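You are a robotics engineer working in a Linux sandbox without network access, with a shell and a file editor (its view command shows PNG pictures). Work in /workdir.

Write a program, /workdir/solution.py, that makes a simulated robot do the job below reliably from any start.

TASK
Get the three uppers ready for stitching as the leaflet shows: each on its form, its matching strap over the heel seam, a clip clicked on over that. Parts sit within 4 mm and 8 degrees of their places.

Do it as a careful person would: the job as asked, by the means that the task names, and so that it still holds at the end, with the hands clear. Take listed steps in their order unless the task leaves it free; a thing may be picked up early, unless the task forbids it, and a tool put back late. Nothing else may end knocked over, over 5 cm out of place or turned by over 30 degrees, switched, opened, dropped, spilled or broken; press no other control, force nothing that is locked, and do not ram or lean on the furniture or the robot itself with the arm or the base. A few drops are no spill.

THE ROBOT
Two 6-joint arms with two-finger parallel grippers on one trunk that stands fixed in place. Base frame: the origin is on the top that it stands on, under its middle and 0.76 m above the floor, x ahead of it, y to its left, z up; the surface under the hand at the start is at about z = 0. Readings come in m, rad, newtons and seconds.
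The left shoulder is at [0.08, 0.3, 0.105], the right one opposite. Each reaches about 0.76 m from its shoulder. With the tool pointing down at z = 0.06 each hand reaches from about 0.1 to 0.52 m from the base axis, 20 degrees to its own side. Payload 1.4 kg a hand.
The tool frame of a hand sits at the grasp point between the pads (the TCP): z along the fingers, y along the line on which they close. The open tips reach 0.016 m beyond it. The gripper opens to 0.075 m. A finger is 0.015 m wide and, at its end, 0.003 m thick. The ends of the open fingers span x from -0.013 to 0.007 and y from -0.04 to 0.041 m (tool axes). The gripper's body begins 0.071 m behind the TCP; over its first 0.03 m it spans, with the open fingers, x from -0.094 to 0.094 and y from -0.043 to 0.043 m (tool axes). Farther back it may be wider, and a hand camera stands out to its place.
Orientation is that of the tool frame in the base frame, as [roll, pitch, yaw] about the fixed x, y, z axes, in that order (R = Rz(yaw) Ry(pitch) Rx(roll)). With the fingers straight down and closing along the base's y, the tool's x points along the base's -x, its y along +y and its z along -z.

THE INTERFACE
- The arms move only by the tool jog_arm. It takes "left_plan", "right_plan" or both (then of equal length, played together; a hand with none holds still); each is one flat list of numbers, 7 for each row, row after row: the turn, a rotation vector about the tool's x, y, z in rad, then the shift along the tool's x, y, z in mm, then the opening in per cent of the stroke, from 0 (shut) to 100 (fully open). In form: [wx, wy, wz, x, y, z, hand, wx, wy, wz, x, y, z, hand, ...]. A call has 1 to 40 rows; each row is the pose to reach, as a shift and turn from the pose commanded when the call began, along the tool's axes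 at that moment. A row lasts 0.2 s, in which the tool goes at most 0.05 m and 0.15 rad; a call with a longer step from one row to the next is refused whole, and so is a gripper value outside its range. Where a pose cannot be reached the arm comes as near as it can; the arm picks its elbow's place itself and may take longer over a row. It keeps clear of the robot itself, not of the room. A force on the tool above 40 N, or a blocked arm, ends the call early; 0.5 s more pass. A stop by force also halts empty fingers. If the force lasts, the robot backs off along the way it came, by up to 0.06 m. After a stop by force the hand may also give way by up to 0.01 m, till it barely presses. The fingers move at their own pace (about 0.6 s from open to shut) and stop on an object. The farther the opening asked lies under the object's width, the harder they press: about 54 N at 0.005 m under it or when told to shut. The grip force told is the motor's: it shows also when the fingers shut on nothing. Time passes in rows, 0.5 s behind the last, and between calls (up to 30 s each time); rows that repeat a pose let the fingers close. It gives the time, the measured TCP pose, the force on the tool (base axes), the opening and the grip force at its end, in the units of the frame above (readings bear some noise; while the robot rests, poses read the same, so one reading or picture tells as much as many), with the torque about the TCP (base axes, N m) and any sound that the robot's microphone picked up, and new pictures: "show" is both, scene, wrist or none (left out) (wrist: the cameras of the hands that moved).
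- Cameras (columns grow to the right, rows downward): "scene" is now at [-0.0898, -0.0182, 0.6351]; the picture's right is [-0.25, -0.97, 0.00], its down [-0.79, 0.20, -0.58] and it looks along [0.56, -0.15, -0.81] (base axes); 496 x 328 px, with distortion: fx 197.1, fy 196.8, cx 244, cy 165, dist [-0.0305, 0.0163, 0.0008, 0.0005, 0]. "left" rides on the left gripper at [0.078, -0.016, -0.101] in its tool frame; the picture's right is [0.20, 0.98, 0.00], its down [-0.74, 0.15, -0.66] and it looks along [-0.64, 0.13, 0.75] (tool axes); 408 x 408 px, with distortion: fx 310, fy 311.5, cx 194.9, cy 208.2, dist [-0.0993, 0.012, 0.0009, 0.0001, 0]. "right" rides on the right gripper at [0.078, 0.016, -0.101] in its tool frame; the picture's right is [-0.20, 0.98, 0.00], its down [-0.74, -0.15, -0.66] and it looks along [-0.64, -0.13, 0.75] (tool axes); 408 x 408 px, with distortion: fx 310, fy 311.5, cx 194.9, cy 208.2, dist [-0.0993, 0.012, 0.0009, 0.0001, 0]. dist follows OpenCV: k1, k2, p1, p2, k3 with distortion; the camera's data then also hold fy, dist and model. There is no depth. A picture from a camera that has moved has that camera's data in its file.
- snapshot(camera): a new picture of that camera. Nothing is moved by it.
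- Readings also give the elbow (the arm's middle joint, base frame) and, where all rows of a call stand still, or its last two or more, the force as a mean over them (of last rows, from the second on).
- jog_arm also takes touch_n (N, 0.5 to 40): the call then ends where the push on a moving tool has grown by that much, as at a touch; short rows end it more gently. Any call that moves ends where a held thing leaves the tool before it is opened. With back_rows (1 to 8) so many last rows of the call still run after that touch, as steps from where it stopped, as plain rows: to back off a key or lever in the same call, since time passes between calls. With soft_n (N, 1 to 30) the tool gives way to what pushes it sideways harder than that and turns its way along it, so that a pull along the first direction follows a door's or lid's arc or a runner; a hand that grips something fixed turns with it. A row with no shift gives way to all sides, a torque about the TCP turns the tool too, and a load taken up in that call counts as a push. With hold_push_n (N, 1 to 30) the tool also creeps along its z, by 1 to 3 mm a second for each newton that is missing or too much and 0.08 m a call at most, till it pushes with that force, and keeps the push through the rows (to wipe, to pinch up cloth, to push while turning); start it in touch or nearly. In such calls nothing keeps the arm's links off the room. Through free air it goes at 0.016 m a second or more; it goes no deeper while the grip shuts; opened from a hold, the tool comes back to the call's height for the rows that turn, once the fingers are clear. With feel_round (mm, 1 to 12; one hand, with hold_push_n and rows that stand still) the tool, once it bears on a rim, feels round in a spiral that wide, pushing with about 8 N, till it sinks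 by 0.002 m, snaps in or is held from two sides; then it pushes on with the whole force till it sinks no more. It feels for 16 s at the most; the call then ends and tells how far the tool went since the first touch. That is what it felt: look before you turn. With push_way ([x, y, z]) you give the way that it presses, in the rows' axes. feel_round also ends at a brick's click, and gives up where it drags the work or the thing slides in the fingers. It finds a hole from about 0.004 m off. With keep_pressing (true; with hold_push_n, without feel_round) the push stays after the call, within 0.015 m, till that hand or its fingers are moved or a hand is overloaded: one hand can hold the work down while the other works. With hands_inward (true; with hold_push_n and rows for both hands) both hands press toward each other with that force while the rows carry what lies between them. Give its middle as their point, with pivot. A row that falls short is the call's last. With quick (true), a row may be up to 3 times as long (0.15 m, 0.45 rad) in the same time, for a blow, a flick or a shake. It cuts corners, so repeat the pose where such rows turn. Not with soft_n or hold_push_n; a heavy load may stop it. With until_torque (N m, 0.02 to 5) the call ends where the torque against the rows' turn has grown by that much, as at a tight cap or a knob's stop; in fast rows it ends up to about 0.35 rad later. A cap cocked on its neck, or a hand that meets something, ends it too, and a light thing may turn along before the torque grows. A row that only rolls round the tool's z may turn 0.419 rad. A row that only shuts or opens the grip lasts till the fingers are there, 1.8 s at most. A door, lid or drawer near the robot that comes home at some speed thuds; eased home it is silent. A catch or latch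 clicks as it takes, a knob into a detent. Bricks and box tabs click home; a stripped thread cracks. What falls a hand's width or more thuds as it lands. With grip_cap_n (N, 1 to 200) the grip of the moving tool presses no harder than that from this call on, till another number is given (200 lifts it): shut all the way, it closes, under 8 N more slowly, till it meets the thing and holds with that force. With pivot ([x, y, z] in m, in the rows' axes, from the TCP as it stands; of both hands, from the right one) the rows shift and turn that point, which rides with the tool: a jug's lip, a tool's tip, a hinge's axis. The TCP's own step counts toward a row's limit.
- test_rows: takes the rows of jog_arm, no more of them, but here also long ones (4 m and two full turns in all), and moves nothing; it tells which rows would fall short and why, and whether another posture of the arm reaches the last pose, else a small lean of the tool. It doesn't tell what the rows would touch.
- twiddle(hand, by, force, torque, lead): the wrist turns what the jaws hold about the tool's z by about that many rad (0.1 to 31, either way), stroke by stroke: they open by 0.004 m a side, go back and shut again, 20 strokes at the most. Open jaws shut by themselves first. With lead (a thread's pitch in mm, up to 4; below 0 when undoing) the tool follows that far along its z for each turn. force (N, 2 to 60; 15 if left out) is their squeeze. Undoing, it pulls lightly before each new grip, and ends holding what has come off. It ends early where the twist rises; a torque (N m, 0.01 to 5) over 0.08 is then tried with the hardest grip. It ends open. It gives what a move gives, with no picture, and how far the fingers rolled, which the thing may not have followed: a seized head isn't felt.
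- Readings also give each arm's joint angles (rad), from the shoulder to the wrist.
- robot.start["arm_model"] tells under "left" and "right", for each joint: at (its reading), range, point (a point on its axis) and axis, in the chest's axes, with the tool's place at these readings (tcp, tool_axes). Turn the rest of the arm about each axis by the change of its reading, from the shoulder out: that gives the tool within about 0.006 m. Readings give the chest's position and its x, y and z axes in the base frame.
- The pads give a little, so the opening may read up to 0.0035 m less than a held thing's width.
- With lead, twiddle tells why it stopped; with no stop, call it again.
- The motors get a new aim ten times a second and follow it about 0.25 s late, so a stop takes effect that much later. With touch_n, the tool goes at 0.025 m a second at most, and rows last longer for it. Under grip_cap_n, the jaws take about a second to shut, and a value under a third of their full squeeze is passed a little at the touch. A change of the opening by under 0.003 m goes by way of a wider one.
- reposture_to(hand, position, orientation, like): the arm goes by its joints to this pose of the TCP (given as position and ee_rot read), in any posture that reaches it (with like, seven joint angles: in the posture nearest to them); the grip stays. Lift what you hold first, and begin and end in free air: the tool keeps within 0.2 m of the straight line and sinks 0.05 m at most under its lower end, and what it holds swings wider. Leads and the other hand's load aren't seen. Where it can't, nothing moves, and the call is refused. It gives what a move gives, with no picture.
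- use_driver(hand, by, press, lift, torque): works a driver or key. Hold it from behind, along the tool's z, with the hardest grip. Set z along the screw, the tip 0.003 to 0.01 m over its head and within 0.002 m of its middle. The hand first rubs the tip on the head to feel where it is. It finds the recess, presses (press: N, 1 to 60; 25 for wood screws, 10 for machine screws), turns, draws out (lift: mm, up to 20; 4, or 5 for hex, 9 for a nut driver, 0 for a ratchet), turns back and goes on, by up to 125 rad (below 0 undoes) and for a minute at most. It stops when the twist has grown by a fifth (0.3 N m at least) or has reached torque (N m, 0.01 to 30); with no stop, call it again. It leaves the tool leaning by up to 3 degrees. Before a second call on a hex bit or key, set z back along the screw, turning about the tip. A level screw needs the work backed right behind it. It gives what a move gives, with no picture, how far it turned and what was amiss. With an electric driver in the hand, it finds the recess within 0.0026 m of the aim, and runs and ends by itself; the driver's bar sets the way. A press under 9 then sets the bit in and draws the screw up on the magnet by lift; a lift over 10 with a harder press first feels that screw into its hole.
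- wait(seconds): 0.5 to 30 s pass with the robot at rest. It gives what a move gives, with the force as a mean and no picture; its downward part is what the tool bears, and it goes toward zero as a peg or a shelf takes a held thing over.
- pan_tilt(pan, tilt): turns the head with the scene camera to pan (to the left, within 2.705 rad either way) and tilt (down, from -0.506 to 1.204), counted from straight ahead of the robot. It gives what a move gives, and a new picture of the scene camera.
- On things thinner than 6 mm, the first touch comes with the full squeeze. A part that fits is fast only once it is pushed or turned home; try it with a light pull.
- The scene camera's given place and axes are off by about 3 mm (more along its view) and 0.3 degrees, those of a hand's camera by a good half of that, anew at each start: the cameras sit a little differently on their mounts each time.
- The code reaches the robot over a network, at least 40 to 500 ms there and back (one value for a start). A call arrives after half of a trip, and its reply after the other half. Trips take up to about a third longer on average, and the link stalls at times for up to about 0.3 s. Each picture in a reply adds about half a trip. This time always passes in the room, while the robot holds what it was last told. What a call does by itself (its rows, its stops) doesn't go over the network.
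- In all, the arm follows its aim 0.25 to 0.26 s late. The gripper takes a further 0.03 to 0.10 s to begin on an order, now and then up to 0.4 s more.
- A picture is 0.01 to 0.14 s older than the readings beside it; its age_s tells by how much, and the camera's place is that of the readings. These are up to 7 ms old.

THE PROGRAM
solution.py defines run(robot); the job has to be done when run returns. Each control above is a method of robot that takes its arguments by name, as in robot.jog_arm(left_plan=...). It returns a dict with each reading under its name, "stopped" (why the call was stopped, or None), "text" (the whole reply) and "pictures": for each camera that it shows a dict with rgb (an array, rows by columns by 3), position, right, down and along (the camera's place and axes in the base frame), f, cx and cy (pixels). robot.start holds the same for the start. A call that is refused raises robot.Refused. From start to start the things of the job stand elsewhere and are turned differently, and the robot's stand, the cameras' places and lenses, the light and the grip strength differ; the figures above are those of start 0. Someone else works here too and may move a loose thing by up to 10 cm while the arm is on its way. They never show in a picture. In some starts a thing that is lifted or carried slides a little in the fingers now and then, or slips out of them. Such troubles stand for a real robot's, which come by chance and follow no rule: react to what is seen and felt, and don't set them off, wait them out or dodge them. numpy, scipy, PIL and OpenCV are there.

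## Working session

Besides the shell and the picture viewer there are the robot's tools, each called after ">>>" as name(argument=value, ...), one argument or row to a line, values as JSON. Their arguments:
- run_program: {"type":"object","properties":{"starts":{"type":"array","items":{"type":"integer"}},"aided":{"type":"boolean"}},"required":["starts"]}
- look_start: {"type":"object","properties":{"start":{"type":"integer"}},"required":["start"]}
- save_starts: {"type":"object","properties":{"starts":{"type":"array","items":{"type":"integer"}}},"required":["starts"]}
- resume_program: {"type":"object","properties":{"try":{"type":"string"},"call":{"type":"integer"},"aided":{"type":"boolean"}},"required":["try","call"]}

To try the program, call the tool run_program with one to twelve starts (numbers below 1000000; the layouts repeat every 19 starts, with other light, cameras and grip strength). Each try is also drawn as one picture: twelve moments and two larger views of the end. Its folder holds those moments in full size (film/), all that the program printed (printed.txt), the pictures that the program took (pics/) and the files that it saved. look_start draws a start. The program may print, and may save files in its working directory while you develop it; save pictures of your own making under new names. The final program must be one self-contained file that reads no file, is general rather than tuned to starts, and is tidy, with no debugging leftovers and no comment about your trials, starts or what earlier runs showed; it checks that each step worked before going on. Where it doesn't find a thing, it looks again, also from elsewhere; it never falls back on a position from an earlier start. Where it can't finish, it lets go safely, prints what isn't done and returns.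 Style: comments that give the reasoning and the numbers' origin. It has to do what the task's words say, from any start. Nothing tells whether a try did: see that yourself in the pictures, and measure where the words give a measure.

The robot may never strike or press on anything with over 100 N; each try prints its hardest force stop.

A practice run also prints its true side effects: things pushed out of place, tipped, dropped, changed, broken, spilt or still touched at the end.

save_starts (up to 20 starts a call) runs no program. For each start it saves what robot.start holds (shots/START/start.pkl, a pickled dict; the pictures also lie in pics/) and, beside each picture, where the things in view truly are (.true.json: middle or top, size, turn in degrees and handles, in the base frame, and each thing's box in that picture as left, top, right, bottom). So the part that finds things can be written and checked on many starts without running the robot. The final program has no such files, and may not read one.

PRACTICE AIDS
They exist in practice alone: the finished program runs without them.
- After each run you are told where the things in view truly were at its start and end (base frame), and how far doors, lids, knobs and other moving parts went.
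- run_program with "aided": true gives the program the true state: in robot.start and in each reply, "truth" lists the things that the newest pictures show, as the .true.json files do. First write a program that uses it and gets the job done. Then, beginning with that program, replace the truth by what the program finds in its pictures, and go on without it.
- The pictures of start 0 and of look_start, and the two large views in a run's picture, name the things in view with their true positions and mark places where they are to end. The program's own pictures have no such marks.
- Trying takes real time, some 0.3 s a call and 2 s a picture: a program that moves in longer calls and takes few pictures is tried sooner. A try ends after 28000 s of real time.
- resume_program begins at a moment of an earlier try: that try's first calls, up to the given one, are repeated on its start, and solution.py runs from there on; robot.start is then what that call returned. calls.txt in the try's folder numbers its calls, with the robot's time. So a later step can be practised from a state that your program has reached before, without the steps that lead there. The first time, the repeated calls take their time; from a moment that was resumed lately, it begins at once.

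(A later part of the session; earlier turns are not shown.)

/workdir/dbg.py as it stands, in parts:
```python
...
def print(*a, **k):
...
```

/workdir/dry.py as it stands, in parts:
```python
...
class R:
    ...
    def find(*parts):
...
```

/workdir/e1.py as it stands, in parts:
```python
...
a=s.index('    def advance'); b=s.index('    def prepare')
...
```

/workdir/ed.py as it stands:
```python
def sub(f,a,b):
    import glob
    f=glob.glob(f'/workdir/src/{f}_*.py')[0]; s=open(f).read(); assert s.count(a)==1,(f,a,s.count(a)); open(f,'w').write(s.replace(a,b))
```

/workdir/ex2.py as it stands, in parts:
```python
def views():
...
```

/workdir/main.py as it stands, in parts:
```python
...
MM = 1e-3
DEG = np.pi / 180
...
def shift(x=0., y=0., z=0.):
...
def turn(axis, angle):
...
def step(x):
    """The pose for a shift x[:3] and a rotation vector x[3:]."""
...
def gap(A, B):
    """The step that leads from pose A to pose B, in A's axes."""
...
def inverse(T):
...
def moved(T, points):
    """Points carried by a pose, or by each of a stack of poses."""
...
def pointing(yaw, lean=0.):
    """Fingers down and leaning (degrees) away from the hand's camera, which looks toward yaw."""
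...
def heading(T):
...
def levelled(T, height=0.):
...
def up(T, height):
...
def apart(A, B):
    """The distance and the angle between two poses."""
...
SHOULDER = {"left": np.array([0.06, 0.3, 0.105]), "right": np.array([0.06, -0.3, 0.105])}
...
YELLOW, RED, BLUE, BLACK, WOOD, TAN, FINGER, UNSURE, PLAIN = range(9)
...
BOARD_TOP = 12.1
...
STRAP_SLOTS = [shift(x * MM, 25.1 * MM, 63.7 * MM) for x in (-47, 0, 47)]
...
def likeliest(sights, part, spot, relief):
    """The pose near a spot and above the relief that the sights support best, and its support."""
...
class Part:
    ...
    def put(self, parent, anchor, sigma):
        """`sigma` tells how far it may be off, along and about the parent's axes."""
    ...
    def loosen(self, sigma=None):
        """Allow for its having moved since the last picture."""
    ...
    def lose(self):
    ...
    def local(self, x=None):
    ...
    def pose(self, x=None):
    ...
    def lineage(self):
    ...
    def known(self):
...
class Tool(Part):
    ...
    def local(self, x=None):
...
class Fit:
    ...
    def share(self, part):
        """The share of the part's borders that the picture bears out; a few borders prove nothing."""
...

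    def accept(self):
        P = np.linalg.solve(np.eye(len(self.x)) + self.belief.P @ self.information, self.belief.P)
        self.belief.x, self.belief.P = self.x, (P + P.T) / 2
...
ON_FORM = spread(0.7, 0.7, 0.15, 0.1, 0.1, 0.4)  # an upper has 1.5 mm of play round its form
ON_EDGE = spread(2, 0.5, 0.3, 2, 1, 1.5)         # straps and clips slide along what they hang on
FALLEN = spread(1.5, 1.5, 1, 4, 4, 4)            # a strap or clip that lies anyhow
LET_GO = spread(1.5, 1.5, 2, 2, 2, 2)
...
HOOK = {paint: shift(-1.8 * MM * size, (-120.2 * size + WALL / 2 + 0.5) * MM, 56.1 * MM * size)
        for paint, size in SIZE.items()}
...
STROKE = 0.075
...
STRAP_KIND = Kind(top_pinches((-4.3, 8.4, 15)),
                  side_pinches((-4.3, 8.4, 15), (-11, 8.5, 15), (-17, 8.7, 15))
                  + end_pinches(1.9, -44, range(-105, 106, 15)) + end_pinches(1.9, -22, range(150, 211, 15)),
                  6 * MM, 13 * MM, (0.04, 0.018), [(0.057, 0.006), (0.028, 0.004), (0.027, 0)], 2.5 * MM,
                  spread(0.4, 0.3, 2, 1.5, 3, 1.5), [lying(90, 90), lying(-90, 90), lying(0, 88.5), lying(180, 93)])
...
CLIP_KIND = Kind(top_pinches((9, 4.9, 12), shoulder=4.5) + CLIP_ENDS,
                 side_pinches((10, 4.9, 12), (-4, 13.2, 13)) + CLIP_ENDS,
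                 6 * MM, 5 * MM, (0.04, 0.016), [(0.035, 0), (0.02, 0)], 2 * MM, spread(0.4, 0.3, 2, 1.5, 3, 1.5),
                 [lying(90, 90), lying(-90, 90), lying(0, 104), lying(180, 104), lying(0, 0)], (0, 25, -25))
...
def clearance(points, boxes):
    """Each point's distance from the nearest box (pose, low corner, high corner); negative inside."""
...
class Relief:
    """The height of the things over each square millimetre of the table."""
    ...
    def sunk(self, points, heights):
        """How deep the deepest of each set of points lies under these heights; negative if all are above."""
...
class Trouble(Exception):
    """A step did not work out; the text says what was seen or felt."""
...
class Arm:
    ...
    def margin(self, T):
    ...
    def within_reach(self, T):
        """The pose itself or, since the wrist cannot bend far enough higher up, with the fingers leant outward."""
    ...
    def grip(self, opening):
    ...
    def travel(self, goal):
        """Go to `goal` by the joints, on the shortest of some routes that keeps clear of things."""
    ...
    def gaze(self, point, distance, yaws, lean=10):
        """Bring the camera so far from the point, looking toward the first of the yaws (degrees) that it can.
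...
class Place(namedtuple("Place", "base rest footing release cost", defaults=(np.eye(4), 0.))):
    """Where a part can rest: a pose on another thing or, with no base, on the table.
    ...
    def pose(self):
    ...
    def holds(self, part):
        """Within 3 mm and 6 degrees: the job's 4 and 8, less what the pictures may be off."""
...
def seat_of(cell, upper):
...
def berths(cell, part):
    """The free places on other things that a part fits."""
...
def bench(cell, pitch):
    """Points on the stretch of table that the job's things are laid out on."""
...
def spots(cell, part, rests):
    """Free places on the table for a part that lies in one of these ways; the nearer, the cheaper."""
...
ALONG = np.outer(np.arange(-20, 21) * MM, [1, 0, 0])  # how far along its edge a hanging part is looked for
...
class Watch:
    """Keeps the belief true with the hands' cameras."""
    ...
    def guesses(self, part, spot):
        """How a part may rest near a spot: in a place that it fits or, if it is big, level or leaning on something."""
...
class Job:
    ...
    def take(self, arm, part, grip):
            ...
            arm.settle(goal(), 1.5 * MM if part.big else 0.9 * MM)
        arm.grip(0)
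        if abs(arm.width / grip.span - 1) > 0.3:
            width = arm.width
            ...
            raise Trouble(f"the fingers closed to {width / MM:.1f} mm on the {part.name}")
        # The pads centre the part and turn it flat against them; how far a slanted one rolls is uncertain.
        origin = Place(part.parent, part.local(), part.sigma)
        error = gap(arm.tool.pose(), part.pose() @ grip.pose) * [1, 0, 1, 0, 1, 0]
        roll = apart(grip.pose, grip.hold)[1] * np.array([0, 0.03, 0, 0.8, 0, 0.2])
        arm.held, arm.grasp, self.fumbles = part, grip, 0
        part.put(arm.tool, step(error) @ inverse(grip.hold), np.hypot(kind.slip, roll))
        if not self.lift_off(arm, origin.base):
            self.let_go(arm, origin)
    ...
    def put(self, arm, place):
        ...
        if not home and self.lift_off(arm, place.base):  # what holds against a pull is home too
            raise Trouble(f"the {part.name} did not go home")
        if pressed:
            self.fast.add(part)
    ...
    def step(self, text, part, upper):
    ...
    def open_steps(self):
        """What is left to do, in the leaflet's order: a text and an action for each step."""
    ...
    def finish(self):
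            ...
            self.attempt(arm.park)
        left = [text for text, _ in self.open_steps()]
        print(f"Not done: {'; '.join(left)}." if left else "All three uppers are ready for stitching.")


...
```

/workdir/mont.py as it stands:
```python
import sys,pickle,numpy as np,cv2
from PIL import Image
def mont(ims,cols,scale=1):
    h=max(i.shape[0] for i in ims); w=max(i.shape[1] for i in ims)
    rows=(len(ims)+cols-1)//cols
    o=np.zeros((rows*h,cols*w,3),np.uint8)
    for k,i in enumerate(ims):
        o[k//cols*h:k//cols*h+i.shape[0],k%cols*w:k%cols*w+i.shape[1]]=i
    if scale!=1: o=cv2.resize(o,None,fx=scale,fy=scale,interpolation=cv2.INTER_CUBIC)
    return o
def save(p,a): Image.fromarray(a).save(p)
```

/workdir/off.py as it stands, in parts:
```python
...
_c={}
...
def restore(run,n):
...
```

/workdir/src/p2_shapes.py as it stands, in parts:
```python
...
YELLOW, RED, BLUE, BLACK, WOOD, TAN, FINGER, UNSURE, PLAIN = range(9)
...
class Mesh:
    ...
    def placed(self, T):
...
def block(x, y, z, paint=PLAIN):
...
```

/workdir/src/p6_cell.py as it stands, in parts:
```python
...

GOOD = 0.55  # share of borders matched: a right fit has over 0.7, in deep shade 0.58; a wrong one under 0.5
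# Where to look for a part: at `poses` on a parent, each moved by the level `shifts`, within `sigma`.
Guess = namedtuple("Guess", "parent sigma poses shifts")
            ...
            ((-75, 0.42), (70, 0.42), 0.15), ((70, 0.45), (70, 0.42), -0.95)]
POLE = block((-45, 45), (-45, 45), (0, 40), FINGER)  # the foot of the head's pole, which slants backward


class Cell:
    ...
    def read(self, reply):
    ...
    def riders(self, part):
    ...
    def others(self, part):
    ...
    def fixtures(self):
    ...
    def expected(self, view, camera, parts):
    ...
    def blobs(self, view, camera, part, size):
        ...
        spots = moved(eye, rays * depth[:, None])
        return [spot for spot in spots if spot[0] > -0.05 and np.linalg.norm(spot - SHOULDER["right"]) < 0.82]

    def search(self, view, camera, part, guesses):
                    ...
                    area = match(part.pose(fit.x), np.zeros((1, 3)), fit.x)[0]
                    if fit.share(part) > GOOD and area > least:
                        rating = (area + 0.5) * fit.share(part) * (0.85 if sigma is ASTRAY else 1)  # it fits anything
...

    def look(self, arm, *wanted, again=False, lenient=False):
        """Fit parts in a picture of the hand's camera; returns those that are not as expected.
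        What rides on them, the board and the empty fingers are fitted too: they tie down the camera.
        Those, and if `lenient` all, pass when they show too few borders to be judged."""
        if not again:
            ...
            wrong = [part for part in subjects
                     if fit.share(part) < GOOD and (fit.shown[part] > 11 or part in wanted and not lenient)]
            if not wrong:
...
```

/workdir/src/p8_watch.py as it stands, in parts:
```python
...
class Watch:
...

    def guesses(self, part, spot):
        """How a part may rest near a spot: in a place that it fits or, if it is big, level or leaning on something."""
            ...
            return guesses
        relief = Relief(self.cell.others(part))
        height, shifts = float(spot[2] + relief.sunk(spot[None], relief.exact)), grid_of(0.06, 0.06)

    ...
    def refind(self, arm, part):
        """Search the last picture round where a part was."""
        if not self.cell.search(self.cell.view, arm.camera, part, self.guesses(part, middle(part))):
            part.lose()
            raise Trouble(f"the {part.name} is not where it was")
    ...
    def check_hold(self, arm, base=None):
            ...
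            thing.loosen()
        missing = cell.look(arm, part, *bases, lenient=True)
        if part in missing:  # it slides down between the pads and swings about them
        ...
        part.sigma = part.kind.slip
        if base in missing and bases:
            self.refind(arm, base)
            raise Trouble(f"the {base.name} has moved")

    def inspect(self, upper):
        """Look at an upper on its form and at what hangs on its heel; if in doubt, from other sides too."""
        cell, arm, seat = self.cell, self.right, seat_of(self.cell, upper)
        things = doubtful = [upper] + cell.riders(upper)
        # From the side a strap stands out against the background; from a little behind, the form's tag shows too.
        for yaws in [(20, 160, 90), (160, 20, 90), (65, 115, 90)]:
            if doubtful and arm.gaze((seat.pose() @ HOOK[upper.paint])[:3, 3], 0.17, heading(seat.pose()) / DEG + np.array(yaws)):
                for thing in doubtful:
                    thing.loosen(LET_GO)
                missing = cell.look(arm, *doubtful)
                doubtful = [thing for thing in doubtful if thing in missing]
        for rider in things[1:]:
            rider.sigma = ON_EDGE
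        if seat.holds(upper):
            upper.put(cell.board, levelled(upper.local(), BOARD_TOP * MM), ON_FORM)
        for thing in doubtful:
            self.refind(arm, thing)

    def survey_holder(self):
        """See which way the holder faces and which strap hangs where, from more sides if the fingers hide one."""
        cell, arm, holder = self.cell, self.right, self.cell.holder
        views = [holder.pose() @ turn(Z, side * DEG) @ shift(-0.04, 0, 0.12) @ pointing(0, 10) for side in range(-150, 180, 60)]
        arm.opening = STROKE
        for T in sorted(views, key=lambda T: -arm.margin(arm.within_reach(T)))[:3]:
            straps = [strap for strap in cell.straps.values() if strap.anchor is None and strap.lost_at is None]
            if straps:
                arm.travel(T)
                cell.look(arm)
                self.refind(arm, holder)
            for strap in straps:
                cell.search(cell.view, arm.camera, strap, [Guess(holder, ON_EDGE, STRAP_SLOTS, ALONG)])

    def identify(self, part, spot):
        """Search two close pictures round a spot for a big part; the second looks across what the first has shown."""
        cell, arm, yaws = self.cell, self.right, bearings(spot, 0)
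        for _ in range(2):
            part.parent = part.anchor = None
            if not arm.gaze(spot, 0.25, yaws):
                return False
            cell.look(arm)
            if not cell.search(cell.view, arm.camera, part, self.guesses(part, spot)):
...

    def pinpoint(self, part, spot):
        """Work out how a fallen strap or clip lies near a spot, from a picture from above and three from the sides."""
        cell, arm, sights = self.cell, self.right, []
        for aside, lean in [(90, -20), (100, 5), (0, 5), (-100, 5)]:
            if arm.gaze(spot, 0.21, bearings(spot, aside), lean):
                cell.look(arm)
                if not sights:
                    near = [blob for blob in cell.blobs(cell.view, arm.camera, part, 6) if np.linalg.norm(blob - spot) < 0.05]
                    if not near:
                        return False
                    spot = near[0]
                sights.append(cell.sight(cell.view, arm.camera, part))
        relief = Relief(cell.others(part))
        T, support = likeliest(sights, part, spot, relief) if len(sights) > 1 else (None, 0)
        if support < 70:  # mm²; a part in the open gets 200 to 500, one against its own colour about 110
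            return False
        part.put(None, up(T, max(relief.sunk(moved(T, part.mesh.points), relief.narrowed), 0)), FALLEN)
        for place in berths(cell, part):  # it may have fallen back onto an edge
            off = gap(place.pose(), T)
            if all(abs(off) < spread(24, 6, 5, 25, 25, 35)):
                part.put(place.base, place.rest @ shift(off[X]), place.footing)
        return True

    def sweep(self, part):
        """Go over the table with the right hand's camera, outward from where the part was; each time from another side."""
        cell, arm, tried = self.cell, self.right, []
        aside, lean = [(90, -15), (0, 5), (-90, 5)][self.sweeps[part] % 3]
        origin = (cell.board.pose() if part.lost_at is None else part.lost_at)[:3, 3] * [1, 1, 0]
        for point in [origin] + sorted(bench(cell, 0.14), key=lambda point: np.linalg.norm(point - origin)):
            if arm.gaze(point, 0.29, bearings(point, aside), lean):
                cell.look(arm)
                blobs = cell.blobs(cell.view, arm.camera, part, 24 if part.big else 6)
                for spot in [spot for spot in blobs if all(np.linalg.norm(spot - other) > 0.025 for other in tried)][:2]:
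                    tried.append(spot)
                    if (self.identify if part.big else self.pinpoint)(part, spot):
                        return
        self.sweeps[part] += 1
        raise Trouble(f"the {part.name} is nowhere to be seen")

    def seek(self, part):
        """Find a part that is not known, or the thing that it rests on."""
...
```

```bash
cd /workdir && cat > hk.py <<'E'
"""Is a strap/clip on this heel? search on recorded inspect views."""
from off import *
import off,glob,re,sys
runs=sorted(r.split('/')[1] for r in glob.glob('runs/02[34]_*'))[int(sys.argv[1])::2]
for run in runs:
    L=open(f'runs/{run}/trace.txt').read().split('\n'); off._c.clear()
    for i,l in enumerate(L):
        if not l.startswith('## inspect') or 'clip' in l: continue
        paint={'red':RED,'black':BLACK,'blue':BLUE}[l.split()[2]]; j=i
        while not L[j].startswith('## let go') and j>i-12: j-=1
        n=next((int(x.split()[0][3:]) for x in L[j:i] if x.startswith('  fit')),None)
        if n is None: continue
        cell,view,cam,subs=restore(run,n); up_=cell.uppers[paint]; cell.look(cell.arms['right'],up_,again=True)
        there=[r for r in cell.riders(up_)]; w=Watch(cell); hook=(up_.pose()@HOOK[paint])[:3,3]
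        side=(heading(cam.pose()@turn(Y,-90*DEG))-heading(up_.pose()))/DEG
        for part in ([cell.straps[paint]] if not there else there):
            was=part.local() if there else None; part.lose()
            fits=[]; old=cell.fit
            def fit(*a): f=old(*a); fits.append(f'{f.matched[part]}/{f.shown[part]}'); return f
            cell.fit=fit
            ok=cell.search(view,cam,part,w.guesses(part,hook))
            print(run,n,up_.name,part.name,'present' if there else 'absent',ok,f'side{side%360:.0f}',*fits,gap(was if there else HOOK[paint],part.local())*U if ok else '')
E
export OMP_NUM_THREADS=1; python3 hk.py 0 > v/d1.txt & python3 hk.py 1 > v/d2.txt; wait; cat v/d1.txt v/d2.txt | awk '{print $3,$5,$7,$8}' | sort | uniq -c; cat v/d1.txt v/d2.txt | grep "absent True\|present False" | cut -c1-150 | head -40
```

```text
      4 black black absent False
     15 black black absent True
     18 black black present True
     17 blue blue absent False
      2 blue blue absent True
      1 blue blue present False
     17 blue blue present True
     19 red red absent False
     19 red red present True
023_start38 20 black upper black strap absent True side11 2/8 8/8 [-19.   -0.2   0.    0.   -3.4 179.9]
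023_start40 20 black upper black strap absent True side11 12/25 16/18 [-20.8  -0.2   0.    0.2  -1.3 179.1]
023_start42 20 black upper black strap absent True side10 4/14 18/21 [-20.   -0.1   0.1   1.1  -1.6 179.5]
023_start44 20 black upper black strap absent True side10 9/19 18/22 [-21.   -0.1   0.    0.2  -3.1 178.9]
023_start46 19 black upper black strap absent True side11 4/11 7/8 [-21.1  -0.1   0.   -0.6  -1.8 179.3]
024_start52 19 black upper black strap absent True side81 8/16 10/18 [  10.3   -0.3   -0.     0.1   -0.4 -180. ]
024_start54 19 black upper black strap absent True side10 13/25 19/21 [-19.8  -0.1   0.1   1.4  -1.7 179.6]
024_start56 21 black upper black strap absent True side11 2/13 10/10 [-20.1  -0.1  -0.    0.2  -3.4 179.7]
023_start39 19 black upper black strap absent True side11 11/21 19/22 [-19.5  -0.   -0.    1.1  -1.  179.9]
023_start41 24 black upper black strap absent True side80 9/17 10/18 [  10.7   -0.3   -0.     0.    -0.3 -180. ]
023_start41 31 blue upper blue strap absent True side80 9/14 1/14 [-17.2  -0.1  -0.1   2.9  -1.   -0.1]
023_start43 20 black upper black strap absent True side10 5/14 12/14 [-20.6  -0.1   0.1   0.6  -3.1 179.6]
023_start45 19 black upper black strap absent True side10 9/20 14/17 [-19.8  -0.1  -0.1   0.4  -0.4 179.9]
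024_start49 19 black upper black strap absent True side80 5/14 11/16 [   9.8   -0.4   -0.1   -0.1   -0.5 -180. ]
024_start51 19 black upper black strap absent True side10 3/13 19/21 [ -19.    -0.     0.1   -1.3    1.1 -179.7]
024_start53 19 black upper black strap absent True side10 7/16 18/21 [-20.5  -0.1   0.    0.2  -2.4 179.3]
024_start55 26 blue upper blue strap absent True side81 8/16 13/22 [ -16.6   -0.3   -0.2    0.5   -0.1 -179.7]
024_start55 67 blue upper blue strap present False side81 4/10 14/26 
```

```bash
cd /workdir && python3 - <<'E'
from ed import sub
sub('p8', '''ALONG = np.outer(np.arange(-20, 21) * MM, [1, 0, 0])  # how far along its edge a hanging part is looked for
''', '''def along(reach):
    """Shifts along the edge that a part hangs on, so many mm to either side."""
    return np.outer(np.arange(-reach, reach + 1) * MM, [1, 0, 0])
''')
sub('p8', '''        guesses = [Guess(place.base, place.footing, [place.rest], np.zeros((1, 3)) if part.big else ALONG)
                   for place in berths(self.cell, part) if np.linalg.norm(place.pose()[:3, 3] - spot) < 0.05]
''', '''        # The holder's slots are 47 mm apart; a heel's rim curves away 5 mm from its seam.
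        guesses = [Guess(place.base, place.footing, [place.rest], along(0 if part.big else 5 if place.base.kind else 20))
                   for place in berths(self.cell, part) if np.linalg.norm(place.pose()[:3, 3] - spot) < 0.05]
''')
sub('p8', "STRAP_SLOTS, ALONG)", "STRAP_SLOTS, along(20))")
E
python3 build.py dbg.py; python3 - <<'E'
s=open('/workdir/hk.py').read()
s=s.replace("was=part.local() if there else None; part.lose()","""was=part.local() if there else None; x0,P0=cell.belief.x.copy(),cell.belief.P.copy()
            part.put(up_,HOOK[paint],LET_GO); f=cell.fit(view,cam,[up_,part]); note=f'look{f.matched[part]}/{f.shown[part]} '+('LOOKOK' if f.share(part)>=GOOD else 'lookno')+' '+str(gap(HOOK[paint],part.local(f.x))*U); part.lose()""").replace("if ok else '')","if ok else '',note)")
open('/workdir/hk.py','w').write(s)
E
export OMP_NUM_THREADS=1; python3 hk.py 0 > v/d1.txt & python3 hk.py 1 > v/d2.txt; wait; cat v/d1.txt v/d2.txt | awk '{print $3,$5,$7,$8,($0~/LOOKOK/)}' | sort | uniq -c; cat v/d1.txt v/d2.txt | grep "absent True\|present False\|absent.*LOOKOK\|present.*lookno" | sed 's/  */ /g' | cut -c1-190 | head -30
```

```text
unused ['poses', 'shifts']
      8 black black absent False 0
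     11 black black absent False 1
     18 black black present True 1
     19 blue blue absent False 0
     18 blue blue present True 1
     14 red red absent False 0
      5 red red absent False 1
     19 red red present True 1
023_start40 20 black upper black strap absent False side11 look9/10 LOOKOK [-1.3 2.8 -0.9 0.2 1.1 1.6]
023_start40 34 red upper red strap absent False side10 13/32 look20/32 LOOKOK [-0.8 3.3 -0.2 -0.2 0.7 1.4]
023_start42 20 black upper black strap absent False side10 look7/12 LOOKOK [-1.9 0. -2.9 4.1 1.5 1.1]
023_start46 33 red upper red strap absent False side10 8/25 look21/33 LOOKOK [-1.5 3.1 -1.3 0. 1.2 1. ]
024_start48 21 black upper black strap absent False side11 look20/22 LOOKOK [-1.1 3. -0.7 0.1 1.1 1.7]
024_start54 19 black upper black strap absent False side10 look20/22 LOOKOK [-0.7 3.2 0.3 -0.2 1.4 1.5]
024_start56 21 black upper black strap absent False side11 look10/10 LOOKOK [-1.2 3.1 -0.9 0.2 1. 1.8]
023_start39 19 black upper black strap absent False side11 look18/20 LOOKOK [-1.1 3.1 -0.7 -0.1 0.6 1.7]
023_start39 37 red upper red strap absent False side10 11/31 look19/33 LOOKOK [-1.3 3.3 -0.9 -0.2 0.7 1.4]
023_start41 24 black upper black strap absent False side80 4/13 2/10 look11/11 LOOKOK [-0.2 -1.5 -2.4 0.3 -0.1 0.5]
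023_start41 39 red upper red strap absent False side150 17/32 10/22 look19/31 LOOKOK [ 2.3 2.5 -1.3 -1. 0.9 -0.1]
023_start45 19 black upper black strap absent False side10 look14/20 LOOKOK [-1.4 2.3 -1.5 0.8 1.5 2.4]
024_start49 19 black upper black strap absent False side80 2/12 1/8 look8/8 LOOKOK [-0.3 -1.5 -2.5 0.4 0.2 0.4]
024_start51 19 black upper black strap absent False side10 look18/19 LOOKOK [-1.5 3.2 -1.1 -0.2 1.3 1.4]
024_start53 19 black upper black strap absent False side10 look11/12 LOOKOK [-1.2 3.2 -0.7 -0.3 0.9 1.4]
024_start55 34 red upper red strap absent False side150 16/30 10/23 look18/32 LOOKOK [ 1.9 2.5 -1.2 -0.9 0.6 -0.8]
```

```bash
cd /workdir && sed -i 's/part.put(up_,HOOK\[paint\],LET_GO);/up_.loosen(LET_GO); part.put(up_,HOOK[paint],ON_EDGE);/' hk.py; export OMP_NUM_THREADS=1; python3 hk.py 0 > v/d1.txt & python3 hk.py 1 > v/d2.txt; wait; cat v/d1.txt v/d2.txt | awk '{print $3,$5,$7,$8,($0~/LOOKOK/)}' | sort | uniq -c; cat v/d1.txt v/d2.txt | grep "absent True\|present False\|absent.*LOOKOK\|present.*lookno" | sed 's/  */ /g' | cut -c1-190 | head -30; for k in absent present; do cat v/d1.txt v/d2.txt | grep $k | grep -o "side[0-9]* \|look[0-9/]* " | tr -d '\n' | sed 's/side//g; s/ look/:/g'; echo; done
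```

```text
     16 black black absent False 0
      1 black black absent False 1
      2 black black absent True 0
     18 black black present True 1
     17 blue blue absent False 0
      2 blue blue absent True 0
     18 blue blue present True 1
     18 red red absent False 0
      1 red red absent True 0
     19 red red present True 1
023_start42 34 red upper red strap absent True side8 9/28 15/25 [ -6.7 0.1 0. -0.6 1.9 -179.4] look7/29 lookno [-1.8 0.5 -0. 3.6 0. -0.4]
023_start46 19 black upper black strap absent False side11 look12/20 LOOKOK [-6.9 0.6 -0.1 2.8 0.6 0.9]
023_start41 24 black upper black strap absent True side80 7/11 7/11 [ 5. -0. 0. -0. -0.3 0.8] look2/10 lookno [-0. -0.9 -0.3 -0.4 -0. 0. ]
023_start41 31 blue upper blue strap absent True side80 5/10 7/12 [ -2.3 -0. -0. 0.5 0. 179.2] look0/10 lookno [ 0. -0.7 -0.2 -0.4 0. -0. ]
024_start49 19 black upper black strap absent True side80 8/11 6/12 [ 5. 0. 0. 1. -0.2 0.5] look0/10 lookno [-0. -0.8 -0.3 -0.4 0. -0. ]
024_start55 26 blue upper blue strap absent True side81 4/12 7/11 [ -5. -0. -0. 0.6 0. 179. ] look1/10 lookno [-0. -0.9 -0.3 -0.4 -0. 0. ]
11:8/18 11:10/31 10:5/21 11:4/10 10:3/20 10:4/21 10:10/21 11:13/32 8:7/29 10:2/12 10:8/31 10:7/28 11:12/20 12:9/32 10:13/33 11:5/12 11:5/27 9:4/21 11:5/10 10:9/30 9:6/29 81:2/10 11:4/20 9:8/21 10:10/22 11:4/21 8:6/22 11:10/22 11:8/31 10:12/30 11:2/12 11:8/30 10:10/31 80:2/10 80:0/10 150:17/33 10:8/21 11:9/31 9:3/19 10:3/12 11:4/20 9:7/19 10:4/11 11:2/20 9:4/21 80:0/10 11:9/31 9:7/28 10:4/11 10:8/30 8:6/22 10:4/11 11:7/32 9:4/21 9:3/11 81:1/10 150:13/33 
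10:32/32 10:33/33 10:32/33 10:33/33 10:33/33 9:32/32 8:23/24 10:33/33 9:31/31 10:33/33 10:32/32 10:34/34 10:34/36 9:34/34 10:31/32 8:19/21 10:34/34 10:33/33 9:17/21 10:34/34 10:32/33 8:19/21 80:13/13 11:32/33 8:22/25 11:32/32 10:33/34 10:35/36 10:33/33 10:32/33 10:32/33 10:33/33 10:33/33 151:33/33 148:31/31 80:11/11 9:20/21 10:34/34 10:32/33 9:24/26 9:35/35 10:34/35 8:24/26 9:34/34 10:31/32 8:22/22 8:22/26 10:33/33 10:32/33 8:23/24 10:33/33 10:31/33 151:32/32 8:32/32 81:11/11 
```

```bash
cd /workdir && cat > t.py <<'E'
from off import *
P=block((-52,52),(-52,52),(0,60),FINGER)+block((-35,35),(-35,35),(0,400),FINGER).placed(shift(0.01)@turn(Y,-15*DEG))
ims=[]
for run,n in [('024_start49',k) for k in (185,186,208,184,207)]+[('024_start49',1)]:
    cell,view,cam,subs=restore(run,n); cell.shade.mesh=P
    m=cell.expected(view,cam,[cell.shade])[1]==FINGER
    im=(255*(view.rgb/255)**.75).astype(np.uint8); e=cv2.morphologyEx(m.astype(np.uint8),cv2.MORPH_GRADIENT,np.ones((2,2)))>0; im[e]=(0,255,0)
    im=im[::-1,::-1] if 'head' not in cam.name else im
    ims.append(cv2.copyMakeBorder(im.copy(),0,408-im.shape[0],0,0,0)[:,:408])
Image.fromarray(np.vstack([np.hstack(ims[:3]),np.hstack(ims[3:])])).save('v/a.png')
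E
python3 t.py; grep -n "def block" -A12 src/p2_shapes.py; grep -h -o "[a-z]* strap:[0-9]*/[0-9]*" <(grep -h "fit.* clip:.*upper:.*strap:" runs/02[34]_*/trace.txt | grep "c[0-9]* clip") | awk -F'[:/]' '{r=$2/($3>12?$3:12); print (r<0.7?"low "$0:"ok")}' | sort | uniq -c
```

```text
94:def block(x, y, z, paint=PLAIN):
95-    return loft([[(x[0], y[0], h), (x[1], y[0], h), (x[1], y[1], h), (x[0], y[1], h)] for h in z], paint)
96-
97-
98-def ribbon(line, thickness, paint):
99-    across = np.gradient(np.array(line)[:, :2], axis=0)[:, ::-1] * [-1, 1]
100-    across *= thickness / 2 / np.linalg.norm(across, axis=1)[:, None]
101-    return loft([[(-w / 2, y + a, z + b), (w / 2, y + a, z + b), (w / 2, y - a, z - b), (-w / 2, y - a, z - b)]
102-                 for (y, z, w), (a, b) in zip(line, across)], paint)
103-
104-
105-def smoothed(table, factor):
106-    spline = CubicSpline(np.arange(len(table) + 1), np.vstack([table, table[:1]]), bc_type="periodic")
      1 low red strap:0/0
    113 ok
```

View /workdir/v/a.png

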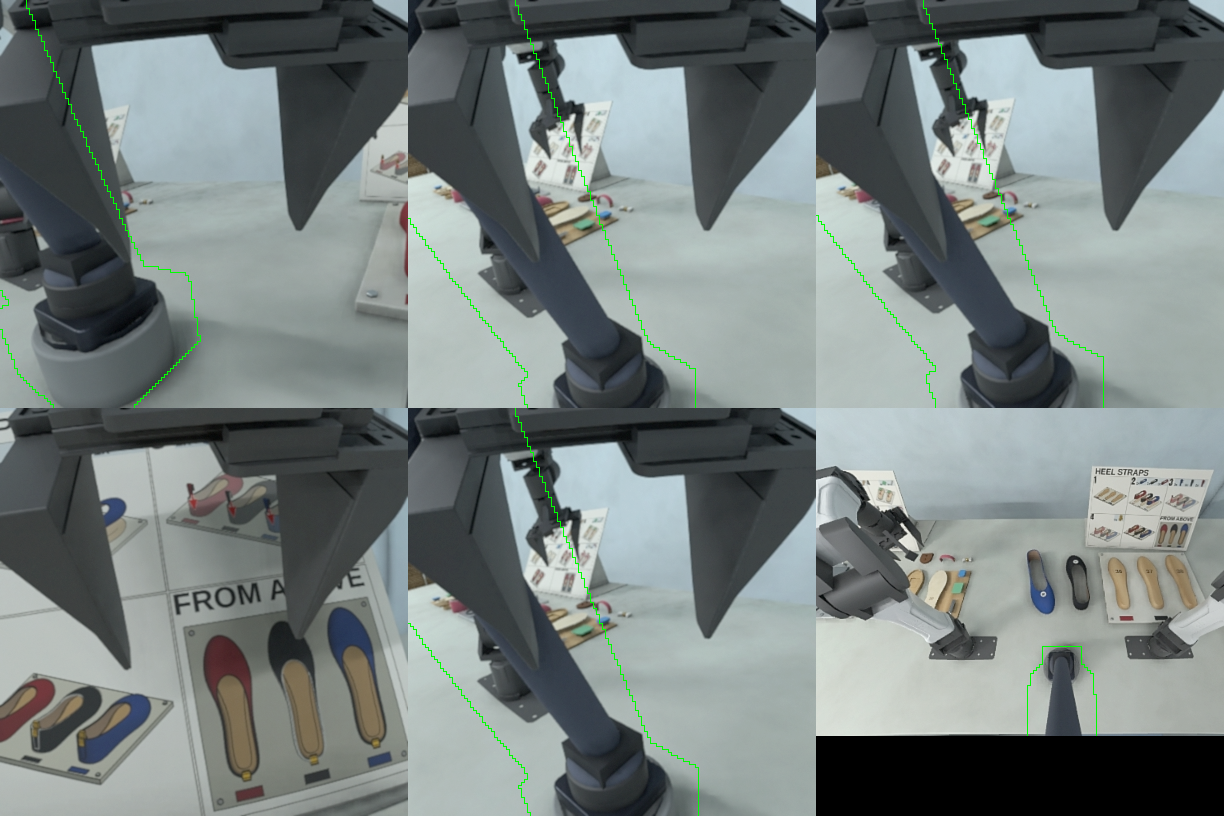

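```bash
cd /workdir && python3 - <<'E'
from ed import sub
# pole
sub('p6', '''POLE = block((-45, 45), (-45, 45), (0, 40), FINGER)  # the foot of the head's pole, which slants backward
''', '''# Generous blocks round the head's pole: its foot, and the shaft that slants backward.
POLE = (block((-52, 52), (-52, 52), (0, 75), FINGER)
        + block((-25, 45), (-35, 35), (0, 400), FINGER).placed(turn(Y, -15 * DEG)))
''')
# thresholds
sub('p6', '''GOOD = 0.55  # share of borders matched: a right fit has over 0.7, in deep shade 0.58; a wrong one under 0.5
''', '')
sub('p4_', '''    def accept(self):
''', '''    def convinces(self, part):
        """A right fit has a share of over 0.7, in deep shade 0.58, and a wrong one under 0.5.

        But a bare heel's own outline bears out up to 0.67 of a strap, and a strap that is there over 0.8."""
        return self.share(part) > (0.7 if part.kind is STRAP_KIND and part.parent and part.parent.kind else 0.55)

    def accept(self):
''')
sub('p6', "if fit.share(part) > GOOD and area > least:", "if fit.convinces(part) and area > least:")
sub('p6', "if fit.share(part) < GOOD and (fit.shown", "if not fit.convinces(part) and (fit.shown")
# blobs
sub('p6', '''        return [spot for spot in spots if spot[0] > -0.05 and np.linalg.norm(spot - SHOULDER["right"]) < 0.82]
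''', '''        spots = spots[(spots[:, 0] > -0.05) & (np.linalg.norm(spots - SHOULDER["right"], axis=1) < 0.82)]
        return spots if part.big else spots[clearance(spots, self.fixtures()[1:]) > 0]  # not the leaflet's drawings
''')
# take
sub('p9', '''        arm.grip(0)
        if abs''', '''        before = arm.tool.pose()
        arm.grip(0)
        if abs''')
sub('p9', '''        # The pads centre the part and turn it flat against them; how far a slanted one rolls is uncertain.
        origin = Place(part.parent, part.local(), part.sigma)
        error = gap(arm.tool.pose(), part.pose() @ grip.pose) * [1, 0, 1, 0, 1, 0]
        roll = apart(grip.pose, grip.hold)[1] * np.array([0, 0.03, 0, 0.8, 0, 0.2])
        arm.held, arm.grasp, self.fumbles = part, grip, 0
        part.put(arm.tool, step(error) @ inverse(grip.hold), np.hypot(kind.slip, roll))
''', '''        # The pads centre the part and turn it flat against them.  How far a slanted one rolls is uncertain,
        # and so is whether a jerk of the hand, of up to 4 mm, came before they had hold or after.
        origin = Place(part.parent, part.local(), part.sigma)
        errors = np.array([gap(T, part.pose() @ grip.pose) for T in (before, arm.tool.pose())]) * [1, 0, 1, 0, 1, 0]
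        roll = apart(grip.pose, grip.hold)[1] * np.array([0, 0.03, 0, 0.8, 0, 0.2])
        arm.held, arm.grasp, self.fumbles = part, grip, 0
        part.put(arm.tool, step(errors.mean(0)) @ inverse(grip.hold), np.linalg.norm([kind.slip, roll, errors.std(0)], axis=0))
''')
sub('p9', '''            raise Trouble(f"the {part.name} did not go home")
''', '''            part.sigma = LET_GO
            raise Trouble(f"the {part.name} did not go home")
''')
sub('p8', '''        if base in missing and bases:
            self.refind(arm, base)
            raise Trouble(f"the {base.name} has moved")
''', '''        for thing in bases + (cell.riders(base) if base in cell.uppers.values() else []):
            if thing in missing:
                self.refind(arm, thing)
                raise Trouble(f"the {thing.name} has moved")
''')
import re
s=open('src/p8_watch.py').read()
a=s.index('    def inspect('); b=s.index('    def identify(')
s=s[:a]+'''    def inspect(self, upper):
        """Look at an upper on its form and at what hangs on its heel; if in doubt, from other sides too."""
        cell, arm, seat = self.cell, self.right, seat_of(self.cell, upper)
        doubtful = [upper] + cell.riders(upper)
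        clipped = any(thing.kind is CLIP_KIND for thing in doubtful)  # then next to nothing shows of the strap
        # From the side a strap stands out against the background; from a little behind, the form's tag shows too.
        for yaws in [(20, 160, 90), (160, 20, 90), (65, 115, 90)]:
            if doubtful and arm.gaze((seat.pose() @ HOOK[upper.paint])[:3, 3], 0.17, heading(seat.pose()) / DEG + np.array(yaws)):
                for thing in doubtful:
                    thing.loosen(ON_EDGE if thing.kind is STRAP_KIND else LET_GO)
                missing = cell.look(arm, *doubtful, lenient=[cell.straps[upper.paint]] * clipped)
                doubtful = [thing for thing in doubtful if thing in missing]
        for rider in cell.riders(upper):
            rider.sigma = ON_EDGE
        if seat.holds(upper):
            upper.put(cell.board, levelled(upper.local(), BOARD_TOP * MM), ON_FORM)
        for thing in doubtful:
            self.refind(arm, thing)

    def survey_holder(self, part):
        """See which way the holder faces and what hangs where, from more sides if the fingers hide something."""
        cell, arm, holder = self.cell, self.right, self.cell.holder
        views = [holder.pose() @ turn(Z, side * DEG) @ shift(-0.04, 0, 0.12) @ pointing(0, 10) for side in range(-150, 180, 60)]
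        wanted = [strap for strap in cell.straps.values() if strap.anchor is None and strap.lost_at is None] + [part]
        arm.opening = STROKE
        for T in sorted(views, key=lambda T: -arm.margin(arm.within_reach(T)))[:3]:
            if not all(thing.known() for thing in wanted):
                arm.travel(T)
                cell.look(arm)
                self.refind(arm, holder)
            for thing in wanted:
                slots = [place.rest for place in berths(cell, thing) if place.base is holder]
                if not thing.known():
                    cell.search(cell.view, arm.camera, thing, [Guess(holder, ON_EDGE, slots, along(20))])

    def revisit(self, part):
        """A strap or clip that was lost right over an edge may still hang there."""
        near = [place for place in berths(self.cell, part)
                if part.lost_at is None or np.linalg.norm((place.pose() - part.lost_at)[:2, 3]) < 0.04]
        if any(place.base is self.cell.holder for place in near):
            self.survey_holder(part)
        elif near:
            part.put(*near[0][:3])
            with contextlib.suppress(Trouble):
                self.inspect(near[0].base)

'''+s[b:]
a=s.index('    def pinpoint(')
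s=s[:a]+'''    def pinpoint(self, part, spot):
        """Work out how a fallen strap or clip lies near a spot, from a picture from above and three from the sides."""
        cell, arm, sights, rays = self.cell, self.right, [], []
        for aside, lean in [(90, -20), (100, 5), (0, 5), (-100, 5)]:
            if arm.gaze(spot, 0.21, bearings(spot, aside), lean):
                cell.look(arm)
                if not sights:
                    near = [blob for blob in cell.blobs(cell.view, arm.camera, part, 6) if np.linalg.norm(blob - spot) < 0.05]
                    if not near:
                        return False
                    spot = near[0]
                sights.append(cell.sight(cell.view, arm.camera, part))
                rays.append(arm.camera.pose()[:3, 2])
        if np.inner(rays, rays).min(initial=1) > np.cos(20 * DEG):  # no depth can be had from such like views
            return False
        relief = Relief(cell.others(part))
        T, support = likeliest(sights, part, spot, relief)
        points = moved(T, part.mesh.points)
        # In mm², a part in the open gets 200 to 500, one against its own colour about 110.  And it rests on something.
        if support < 70 or relief.sunk(points, relief.widened) < -8 * MM:
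            return False
        part.put(None, up(T, max(relief.sunk(points, relief.narrowed), 0)), FALLEN)
        return True

    def sweep(self, part):
        """Go over the table with the right hand's camera, outward from where the part was; each time from another side."""
        cell, arm, tried = self.cell, self.right, []
        aside, lean = [(90, -15), (0, 5), (-90, 5)][self.sweeps[part] % 3]
        origin = ((cell.board if part.big else cell.holder).pose() if part.lost_at is None else part.lost_at)[:3, 3] * [1, 1, 0]
        # A small part bounces up to 0.15 m, and someone may move it by 0.1 m more.
        reach = 1 if part.big else 0.2 + 0.05 * self.sweeps[part]
        for point in [origin] + sorted(bench(cell, 0.14), key=lambda point: np.linalg.norm(point - origin)):
            if np.linalg.norm(point - origin) < reach and arm.gaze(point, 0.29, bearings(point, aside), lean):
                cell.look(arm)
                for spot in [spot for spot in cell.blobs(cell.view, arm.camera, part, 24 if part.big else 6)
                             if np.linalg.norm(spot - origin) < reach + 0.05
                             and all(np.linalg.norm(spot - other) > 0.025 for other in tried)][:2]:
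                    tried.append(spot)
                    if (self.identify if part.big else self.pinpoint)(part, spot):
                        return
        self.sweeps[part] += 1
        raise Trouble(f"the {part.name} is nowhere to be seen")

    def seek(self, part):
        """Find a part that is not known, or the thing that it rests on."""
        part = part.lineage()[-1]
        (self.cell.find if part.big else self.revisit)(part)
        if not part.known():
            self.sweep(part)


'''
open('src/p8_watch.py','w').write(s)
sub('p6', "def look(self, arm, *wanted, again=False, lenient=False):", "def look(self, arm, *wanted, again=False, lenient=()):")
sub('p6', "Those, and if `lenient` all, pass when they show too few borders to be judged.", "Those, and the `lenient` ones, pass when they show too few borders to be judged.")
sub('p6', "part in wanted and not lenient)]", "part in wanted and part not in lenient)]")
sub('p8', "missing = cell.look(arm, part, *bases, lenient=True)", "missing = cell.look(arm, part, *bases, lenient=[part, *bases])")
sub('p9', '''        left = [text for text, _ in self.open_steps()]
''', '''        left = [text for text, _ in self.open_steps()]
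        left += [f"the {strap.name} is not seen under its clip" for strap in self.cell.straps.values() if not left and not strap.known()]
''')
E
python3 build.py dbg.py; sed -n 1,6p src/p8_watch.py; grep -n "sweeps\|lost_at" src/*.py | cut -c1-60
```

```text
UNDEFINED GOOD search
UNDEFINED GOOD look
unused ['poses', 'shifts']
# --------------------------------------------------------------------------------- watching

def along(reach):
    """Shifts along the edge that a part hangs on, so many mm to either side."""
    return np.outer(np.arange(-reach, reach + 1) * MM, [1, 0, 0])

src/p4_belief.py:37:        self.parent, self.anchor, self.l
src/p4_belief.py:51:            self.lost_at = self.pose()
src/p8_watch.py:23:        self.sweeps = Counter()
src/p8_watch.py:117:            straps = [strap for strap in
src/p8_watch.py:164:        aside, lean = [(90, -15), (0, 5)
src/p8_watch.py:165:        origin = (cell.board.pose() if p
src/p8_watch.py:174:        self.sweeps[part] += 1
src/p8_watch.py:182:        elif part.lost_at is None:Traceback (most recent call last):
  File "<stdin>", line 11, in <module>
  File "/workdir/ed.py", line 3, in sub
    f=glob.glob(f'/workdir/src/{f}_*.py')[0]; s=open(f).read(); assert s.count(a)==1,(f,a,s.count(a)); open(f,'w').write(s.replace(a,b))
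      ~~~~~~~~~~~~~~~~~~~~~~~~~~~~~~~~~~~^^^
IndexError: list index out of range
```

```bash
cd /workdir && cat > e1.py <<'E'
from ed import sub
sub('p4', '''    def accept(self):
''', '''    def convinces(self, part):
        """A right fit has a share of over 0.7, in deep shade 0.58, and a wrong one under 0.5.

        But a bare heel's own outline bears out up to 0.67 of a strap, and a strap that is there over 0.8."""
        return self.share(part) > (0.7 if part.kind is STRAP_KIND and part.parent and part.parent.kind else 0.55)

    def accept(self):
''')
sub('p6', "if fit.share(part) > GOOD and area > least:", "if fit.convinces(part) and area > least:")
sub('p6', "if fit.share(part) < GOOD and (fit.shown", "if not fit.convinces(part) and (fit.shown")
sub('p6', '''        return [spot for spot in spots if spot[0] > -0.05 and np.linalg.norm(spot - SHOULDER["right"]) < 0.82]
''', '''        spots = spots[(spots[:, 0] > -0.05) & (np.linalg.norm(spots - SHOULDER["right"], axis=1) < 0.82)]
        return spots if part.big else spots[clearance(spots, self.fixtures()[1:]) > 0]  # not the leaflet's drawings
''')
sub('p9', '''        arm.grip(0)
        if abs''', '''        before = arm.tool.pose()
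        arm.grip(0)
        if abs''')
sub('p9', '''        # The pads centre the part and turn it flat against them; how far a slanted one rolls is uncertain.
        origin = Place(part.parent, part.local(), part.sigma)
        error = gap(arm.tool.pose(), part.pose() @ grip.pose) * [1, 0, 1, 0, 1, 0]
''', '''        # The pads centre the part and turn it flat against them.  How far a slanted one rolls is uncertain,
        # and so is whether a jerk of the hand, of up to 4 mm, came before they had hold or after.
        origin = Place(part.parent, part.local(), part.sigma)
        errors = np.array([gap(T, part.pose() @ grip.pose) for T in (before, arm.tool.pose())]) * [1, 0, 1, 0, 1, 0]
''')
sub('p9', "step(error) @ inverse(grip.hold), np.hypot(kind.slip, roll))", "step(errors.mean(0)) @ inverse(grip.hold), np.linalg.norm([kind.slip, roll, errors.std(0)], axis=0))")
sub('p9', '''            raise Trouble(f"the {part.name} did not go home")
''', '''            part.sigma = LET_GO
            raise Trouble(f"the {part.name} did not go home")
''')
sub('p8', '''        if base in missing and bases:
            self.refind(arm, base)
            raise Trouble(f"the {base.name} has moved")
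''', '''        for thing in bases + (cell.riders(base) if base in cell.uppers.values() else []):
            if thing in missing:
                self.refind(arm, thing)
                raise Trouble(f"the {thing.name} has moved")
''')
s=open('src/p8_watch.py').read()
a=s.index('    def guesses('); b=s.index('        relief = Relief(self.cell.others(part))\n        height')
s=s[:a]+'''    def hooks(self, part, T):
        """How a strap or clip may hang that was at pose T or right above: the same way round, moved along its edge."""
        # The holder's slots are 47 mm apart; a heel's rim curves away 5 mm from its seam.
        return [Guess(place.base, ON_EDGE, [place.rest], along(5 if place.base.kind else 20)) for place in berths(self.cell, part)
                if np.linalg.norm((place.pose() - T)[:2, 3]) < 0.04 and apart(place.pose(), T)[1] < 1]

    def guesses(self, part, spot):
        """How a big part may rest near a spot: on its form, level, or leaning on something."""
        guesses = [Guess(place.base, place.footing, [place.rest], along(0))
                   for place in berths(self.cell, part) if np.linalg.norm(place.pose()[:3, 3] - spot) < 0.05]
'''+s[b:]
a=s.index('    def inspect('); b=s.index('    def identify(')
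s=s[:a]+'''    def inspect(self, upper):
        """Look at an upper on its form and at what hangs on its heel; if in doubt, from other sides too."""
        cell, arm, seat = self.cell, self.right, seat_of(self.cell, upper)
        doubtful = [upper] + cell.riders(upper)
        covered = [cell.straps[upper.paint]] if any(thing.kind is CLIP_KIND for thing in doubtful) else []
        # From the side a strap stands out against the background; from a little behind, the form's tag shows too.
        for yaws in [(20, 160, 90), (160, 20, 90), (65, 115, 90)]:
            if doubtful and arm.gaze((seat.pose() @ HOOK[upper.paint])[:3, 3], 0.17, heading(seat.pose()) / DEG + np.array(yaws)):
                for thing in doubtful:  # with more freedom, a missing strap would be fitted to the heel itself
                    thing.loosen(ON_EDGE if thing.kind is STRAP_KIND else LET_GO)
                missing = cell.look(arm, *doubtful, lenient=covered)
                doubtful = [thing for thing in doubtful if thing in missing]
        for rider in cell.riders(upper):
            rider.sigma = ON_EDGE
        if seat.holds(upper):
            upper.put(cell.board, levelled(upper.local(), BOARD_TOP * MM), ON_FORM)
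        for thing in doubtful:
            self.refind(arm, thing)

    def survey_holder(self, wanted):
        """See which way the holder faces and where these parts hang, from more sides if the fingers hide one."""
        cell, arm, holder = self.cell, self.right, self.cell.holder
        views = [holder.pose() @ turn(Z, side * DEG) @ shift(-0.04, 0, 0.12) @ pointing(0, 10) for side in range(-150, 180, 60)]
        arm.opening = STROKE
        for T in sorted(views, key=lambda T: -arm.margin(arm.within_reach(T)))[:3]:
            wanted = [part for part in wanted if not part.known()]
            if wanted:
                arm.travel(T)
                cell.look(arm)
                self.refind(arm, holder)
            for part in wanted:
                cell.search(cell.view, arm.camera, part, [Guess(holder, ON_EDGE, STRAP_SLOTS, along(20))]
                            if part.lost_at is None else self.hooks(part, part.lost_at))

    def revisit(self, part):
        """A strap or clip that was lost right over an edge may still hang there."""
        for base, sigma, (rest,), _ in self.hooks(part, part.lost_at)[:1]:
            if base is self.cell.holder:
                self.survey_holder([part])
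            else:
                part.put(base, rest, sigma)
                with contextlib.suppress(Trouble):
                    self.inspect(base)

'''+s[b:]
a=s.index('    def pinpoint(')
s=s[:a]+'''    def pinpoint(self, part, spot):
        """Work out how a fallen strap or clip lies near a spot, from a picture from above and three from the sides."""
        cell, arm, sights = self.cell, self.right, []
        for aside, lean in [(90, -20), (100, 5), (0, 5), (-100, 5)]:
            if arm.gaze(spot, 0.21, bearings(spot, aside), lean):
                cell.look(arm)
                if not sights:
                    near = [blob for blob in cell.blobs(cell.view, arm.camera, part, 6) if np.linalg.norm(blob - spot) < 0.05]
                    if not near:
                        return False
                    spot = near[0]
                sights.append(cell.sight(cell.view, arm.camera, part))
        if not any(one.back[2, :3] @ other.back[2, :3] < np.cos(20 * DEG) for one, other in itertools.combinations(sights, 2)):
            return False  # views so much alike tell no depth
        relief = Relief(cell.others(part))
        T, support = likeliest(sights, part, spot, relief)
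        points = moved(T, part.mesh.points)
        # In mm², a part in the open gets 200 to 500, one against its own colour about 110.  And it must rest on something.
        if support < 70 or relief.sunk(points, relief.widened) < -8 * MM:
            return False
        part.put(None, up(T, max(relief.sunk(points, relief.narrowed), 0)), FALLEN)
        return True

    def sweep(self, part):
        """Go over the table with the right hand's camera, outward from where the part was; each time from another side."""
        cell, arm, tried = self.cell, self.right, []
        aside, lean = [(90, -15), (0, 5), (-90, 5)][self.sweeps[part] % 3]
        last = (cell.board if part.big else cell.holder).pose() if part.lost_at is None else part.lost_at
        # A small part hardly bounces farther than 0.15 m, and someone may move it by 0.1 m more.
        origin, reach = last[:3, 3] * [1, 1, 0], 1 if part.big else 0.25 + 0.05 * self.sweeps[part]
        for point in [origin] + sorted(bench(cell, 0.14), key=lambda point: np.linalg.norm(point - origin)):
            if np.linalg.norm(point - origin) < reach and arm.gaze(point, 0.29, bearings(point, aside), lean):
                cell.look(arm)
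                blobs = [spot for spot in cell.blobs(cell.view, arm.camera, part, 24 if part.big else 6)
                         if np.linalg.norm(spot - origin) < reach and all(np.linalg.norm(spot - old) > 0.025 for old in tried)]
                for spot in blobs[:2]:
                    tried.append(spot)
                    if (self.identify if part.big else self.pinpoint)(part, spot):
                        return
        self.sweeps[part] += 1
        raise Trouble(f"the {part.name} is nowhere to be seen")

    def seek(self, part):
        """Find a part that is not known, or the thing that it rests on."""
        part = part.lineage()[-1]
        if part.big:
            self.cell.find(part)
        elif part.lost_at is None:
            self.survey_holder([strap for strap in self.cell.straps.values() if strap.lost_at is None])
        else:
            self.revisit(part)
        if not part.known():
            self.sweep(part)


'''
open('src/p8_watch.py','w').write(s)
sub('p8', '''        if not self.cell.search(self.cell.view, arm.camera, part, self.guesses(part, middle(part))):
''', '''        guesses = self.guesses(part, middle(part)) if part.big else self.hooks(part, part.pose())
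        if not self.cell.search(self.cell.view, arm.camera, part, guesses):
''')
sub('p6', "def look(self, arm, *wanted, again=False, lenient=False):", "def look(self, arm, *wanted, again=False, lenient=()):")
sub('p6', "Those, and if `lenient` all, pass", "Those, and the `lenient` ones, pass")
sub('p6', "part in wanted and not lenient)]", "part in wanted and part not in lenient)]")
sub('p8', "missing = cell.look(arm, part, *bases, lenient=True)", "missing = cell.look(arm, part, *bases, lenient=[part, *bases])")
sub('p9', '''        left = [text for text, _ in self.open_steps()]
''', '''        left = ([text for text, _ in self.open_steps()]
                or [f"the {strap.name} is not seen under its clip" for strap in self.cell.straps.values() if not strap.known()])
''')
E
python3 e1.py; python3 build.py dbg.py; python3 dry.py 11 | cut -c1-200
```

```text
unused ['poses', 'shifts']
11 23s c239 r1186 clr 13 blaU h8 | bluU t8>[300.  90.] | bluU h8 | redU h0 | redS A5 | blaS A-15v4 | bluS A0v3 | cliC A-5 | cliC A10 | cliC A5
```

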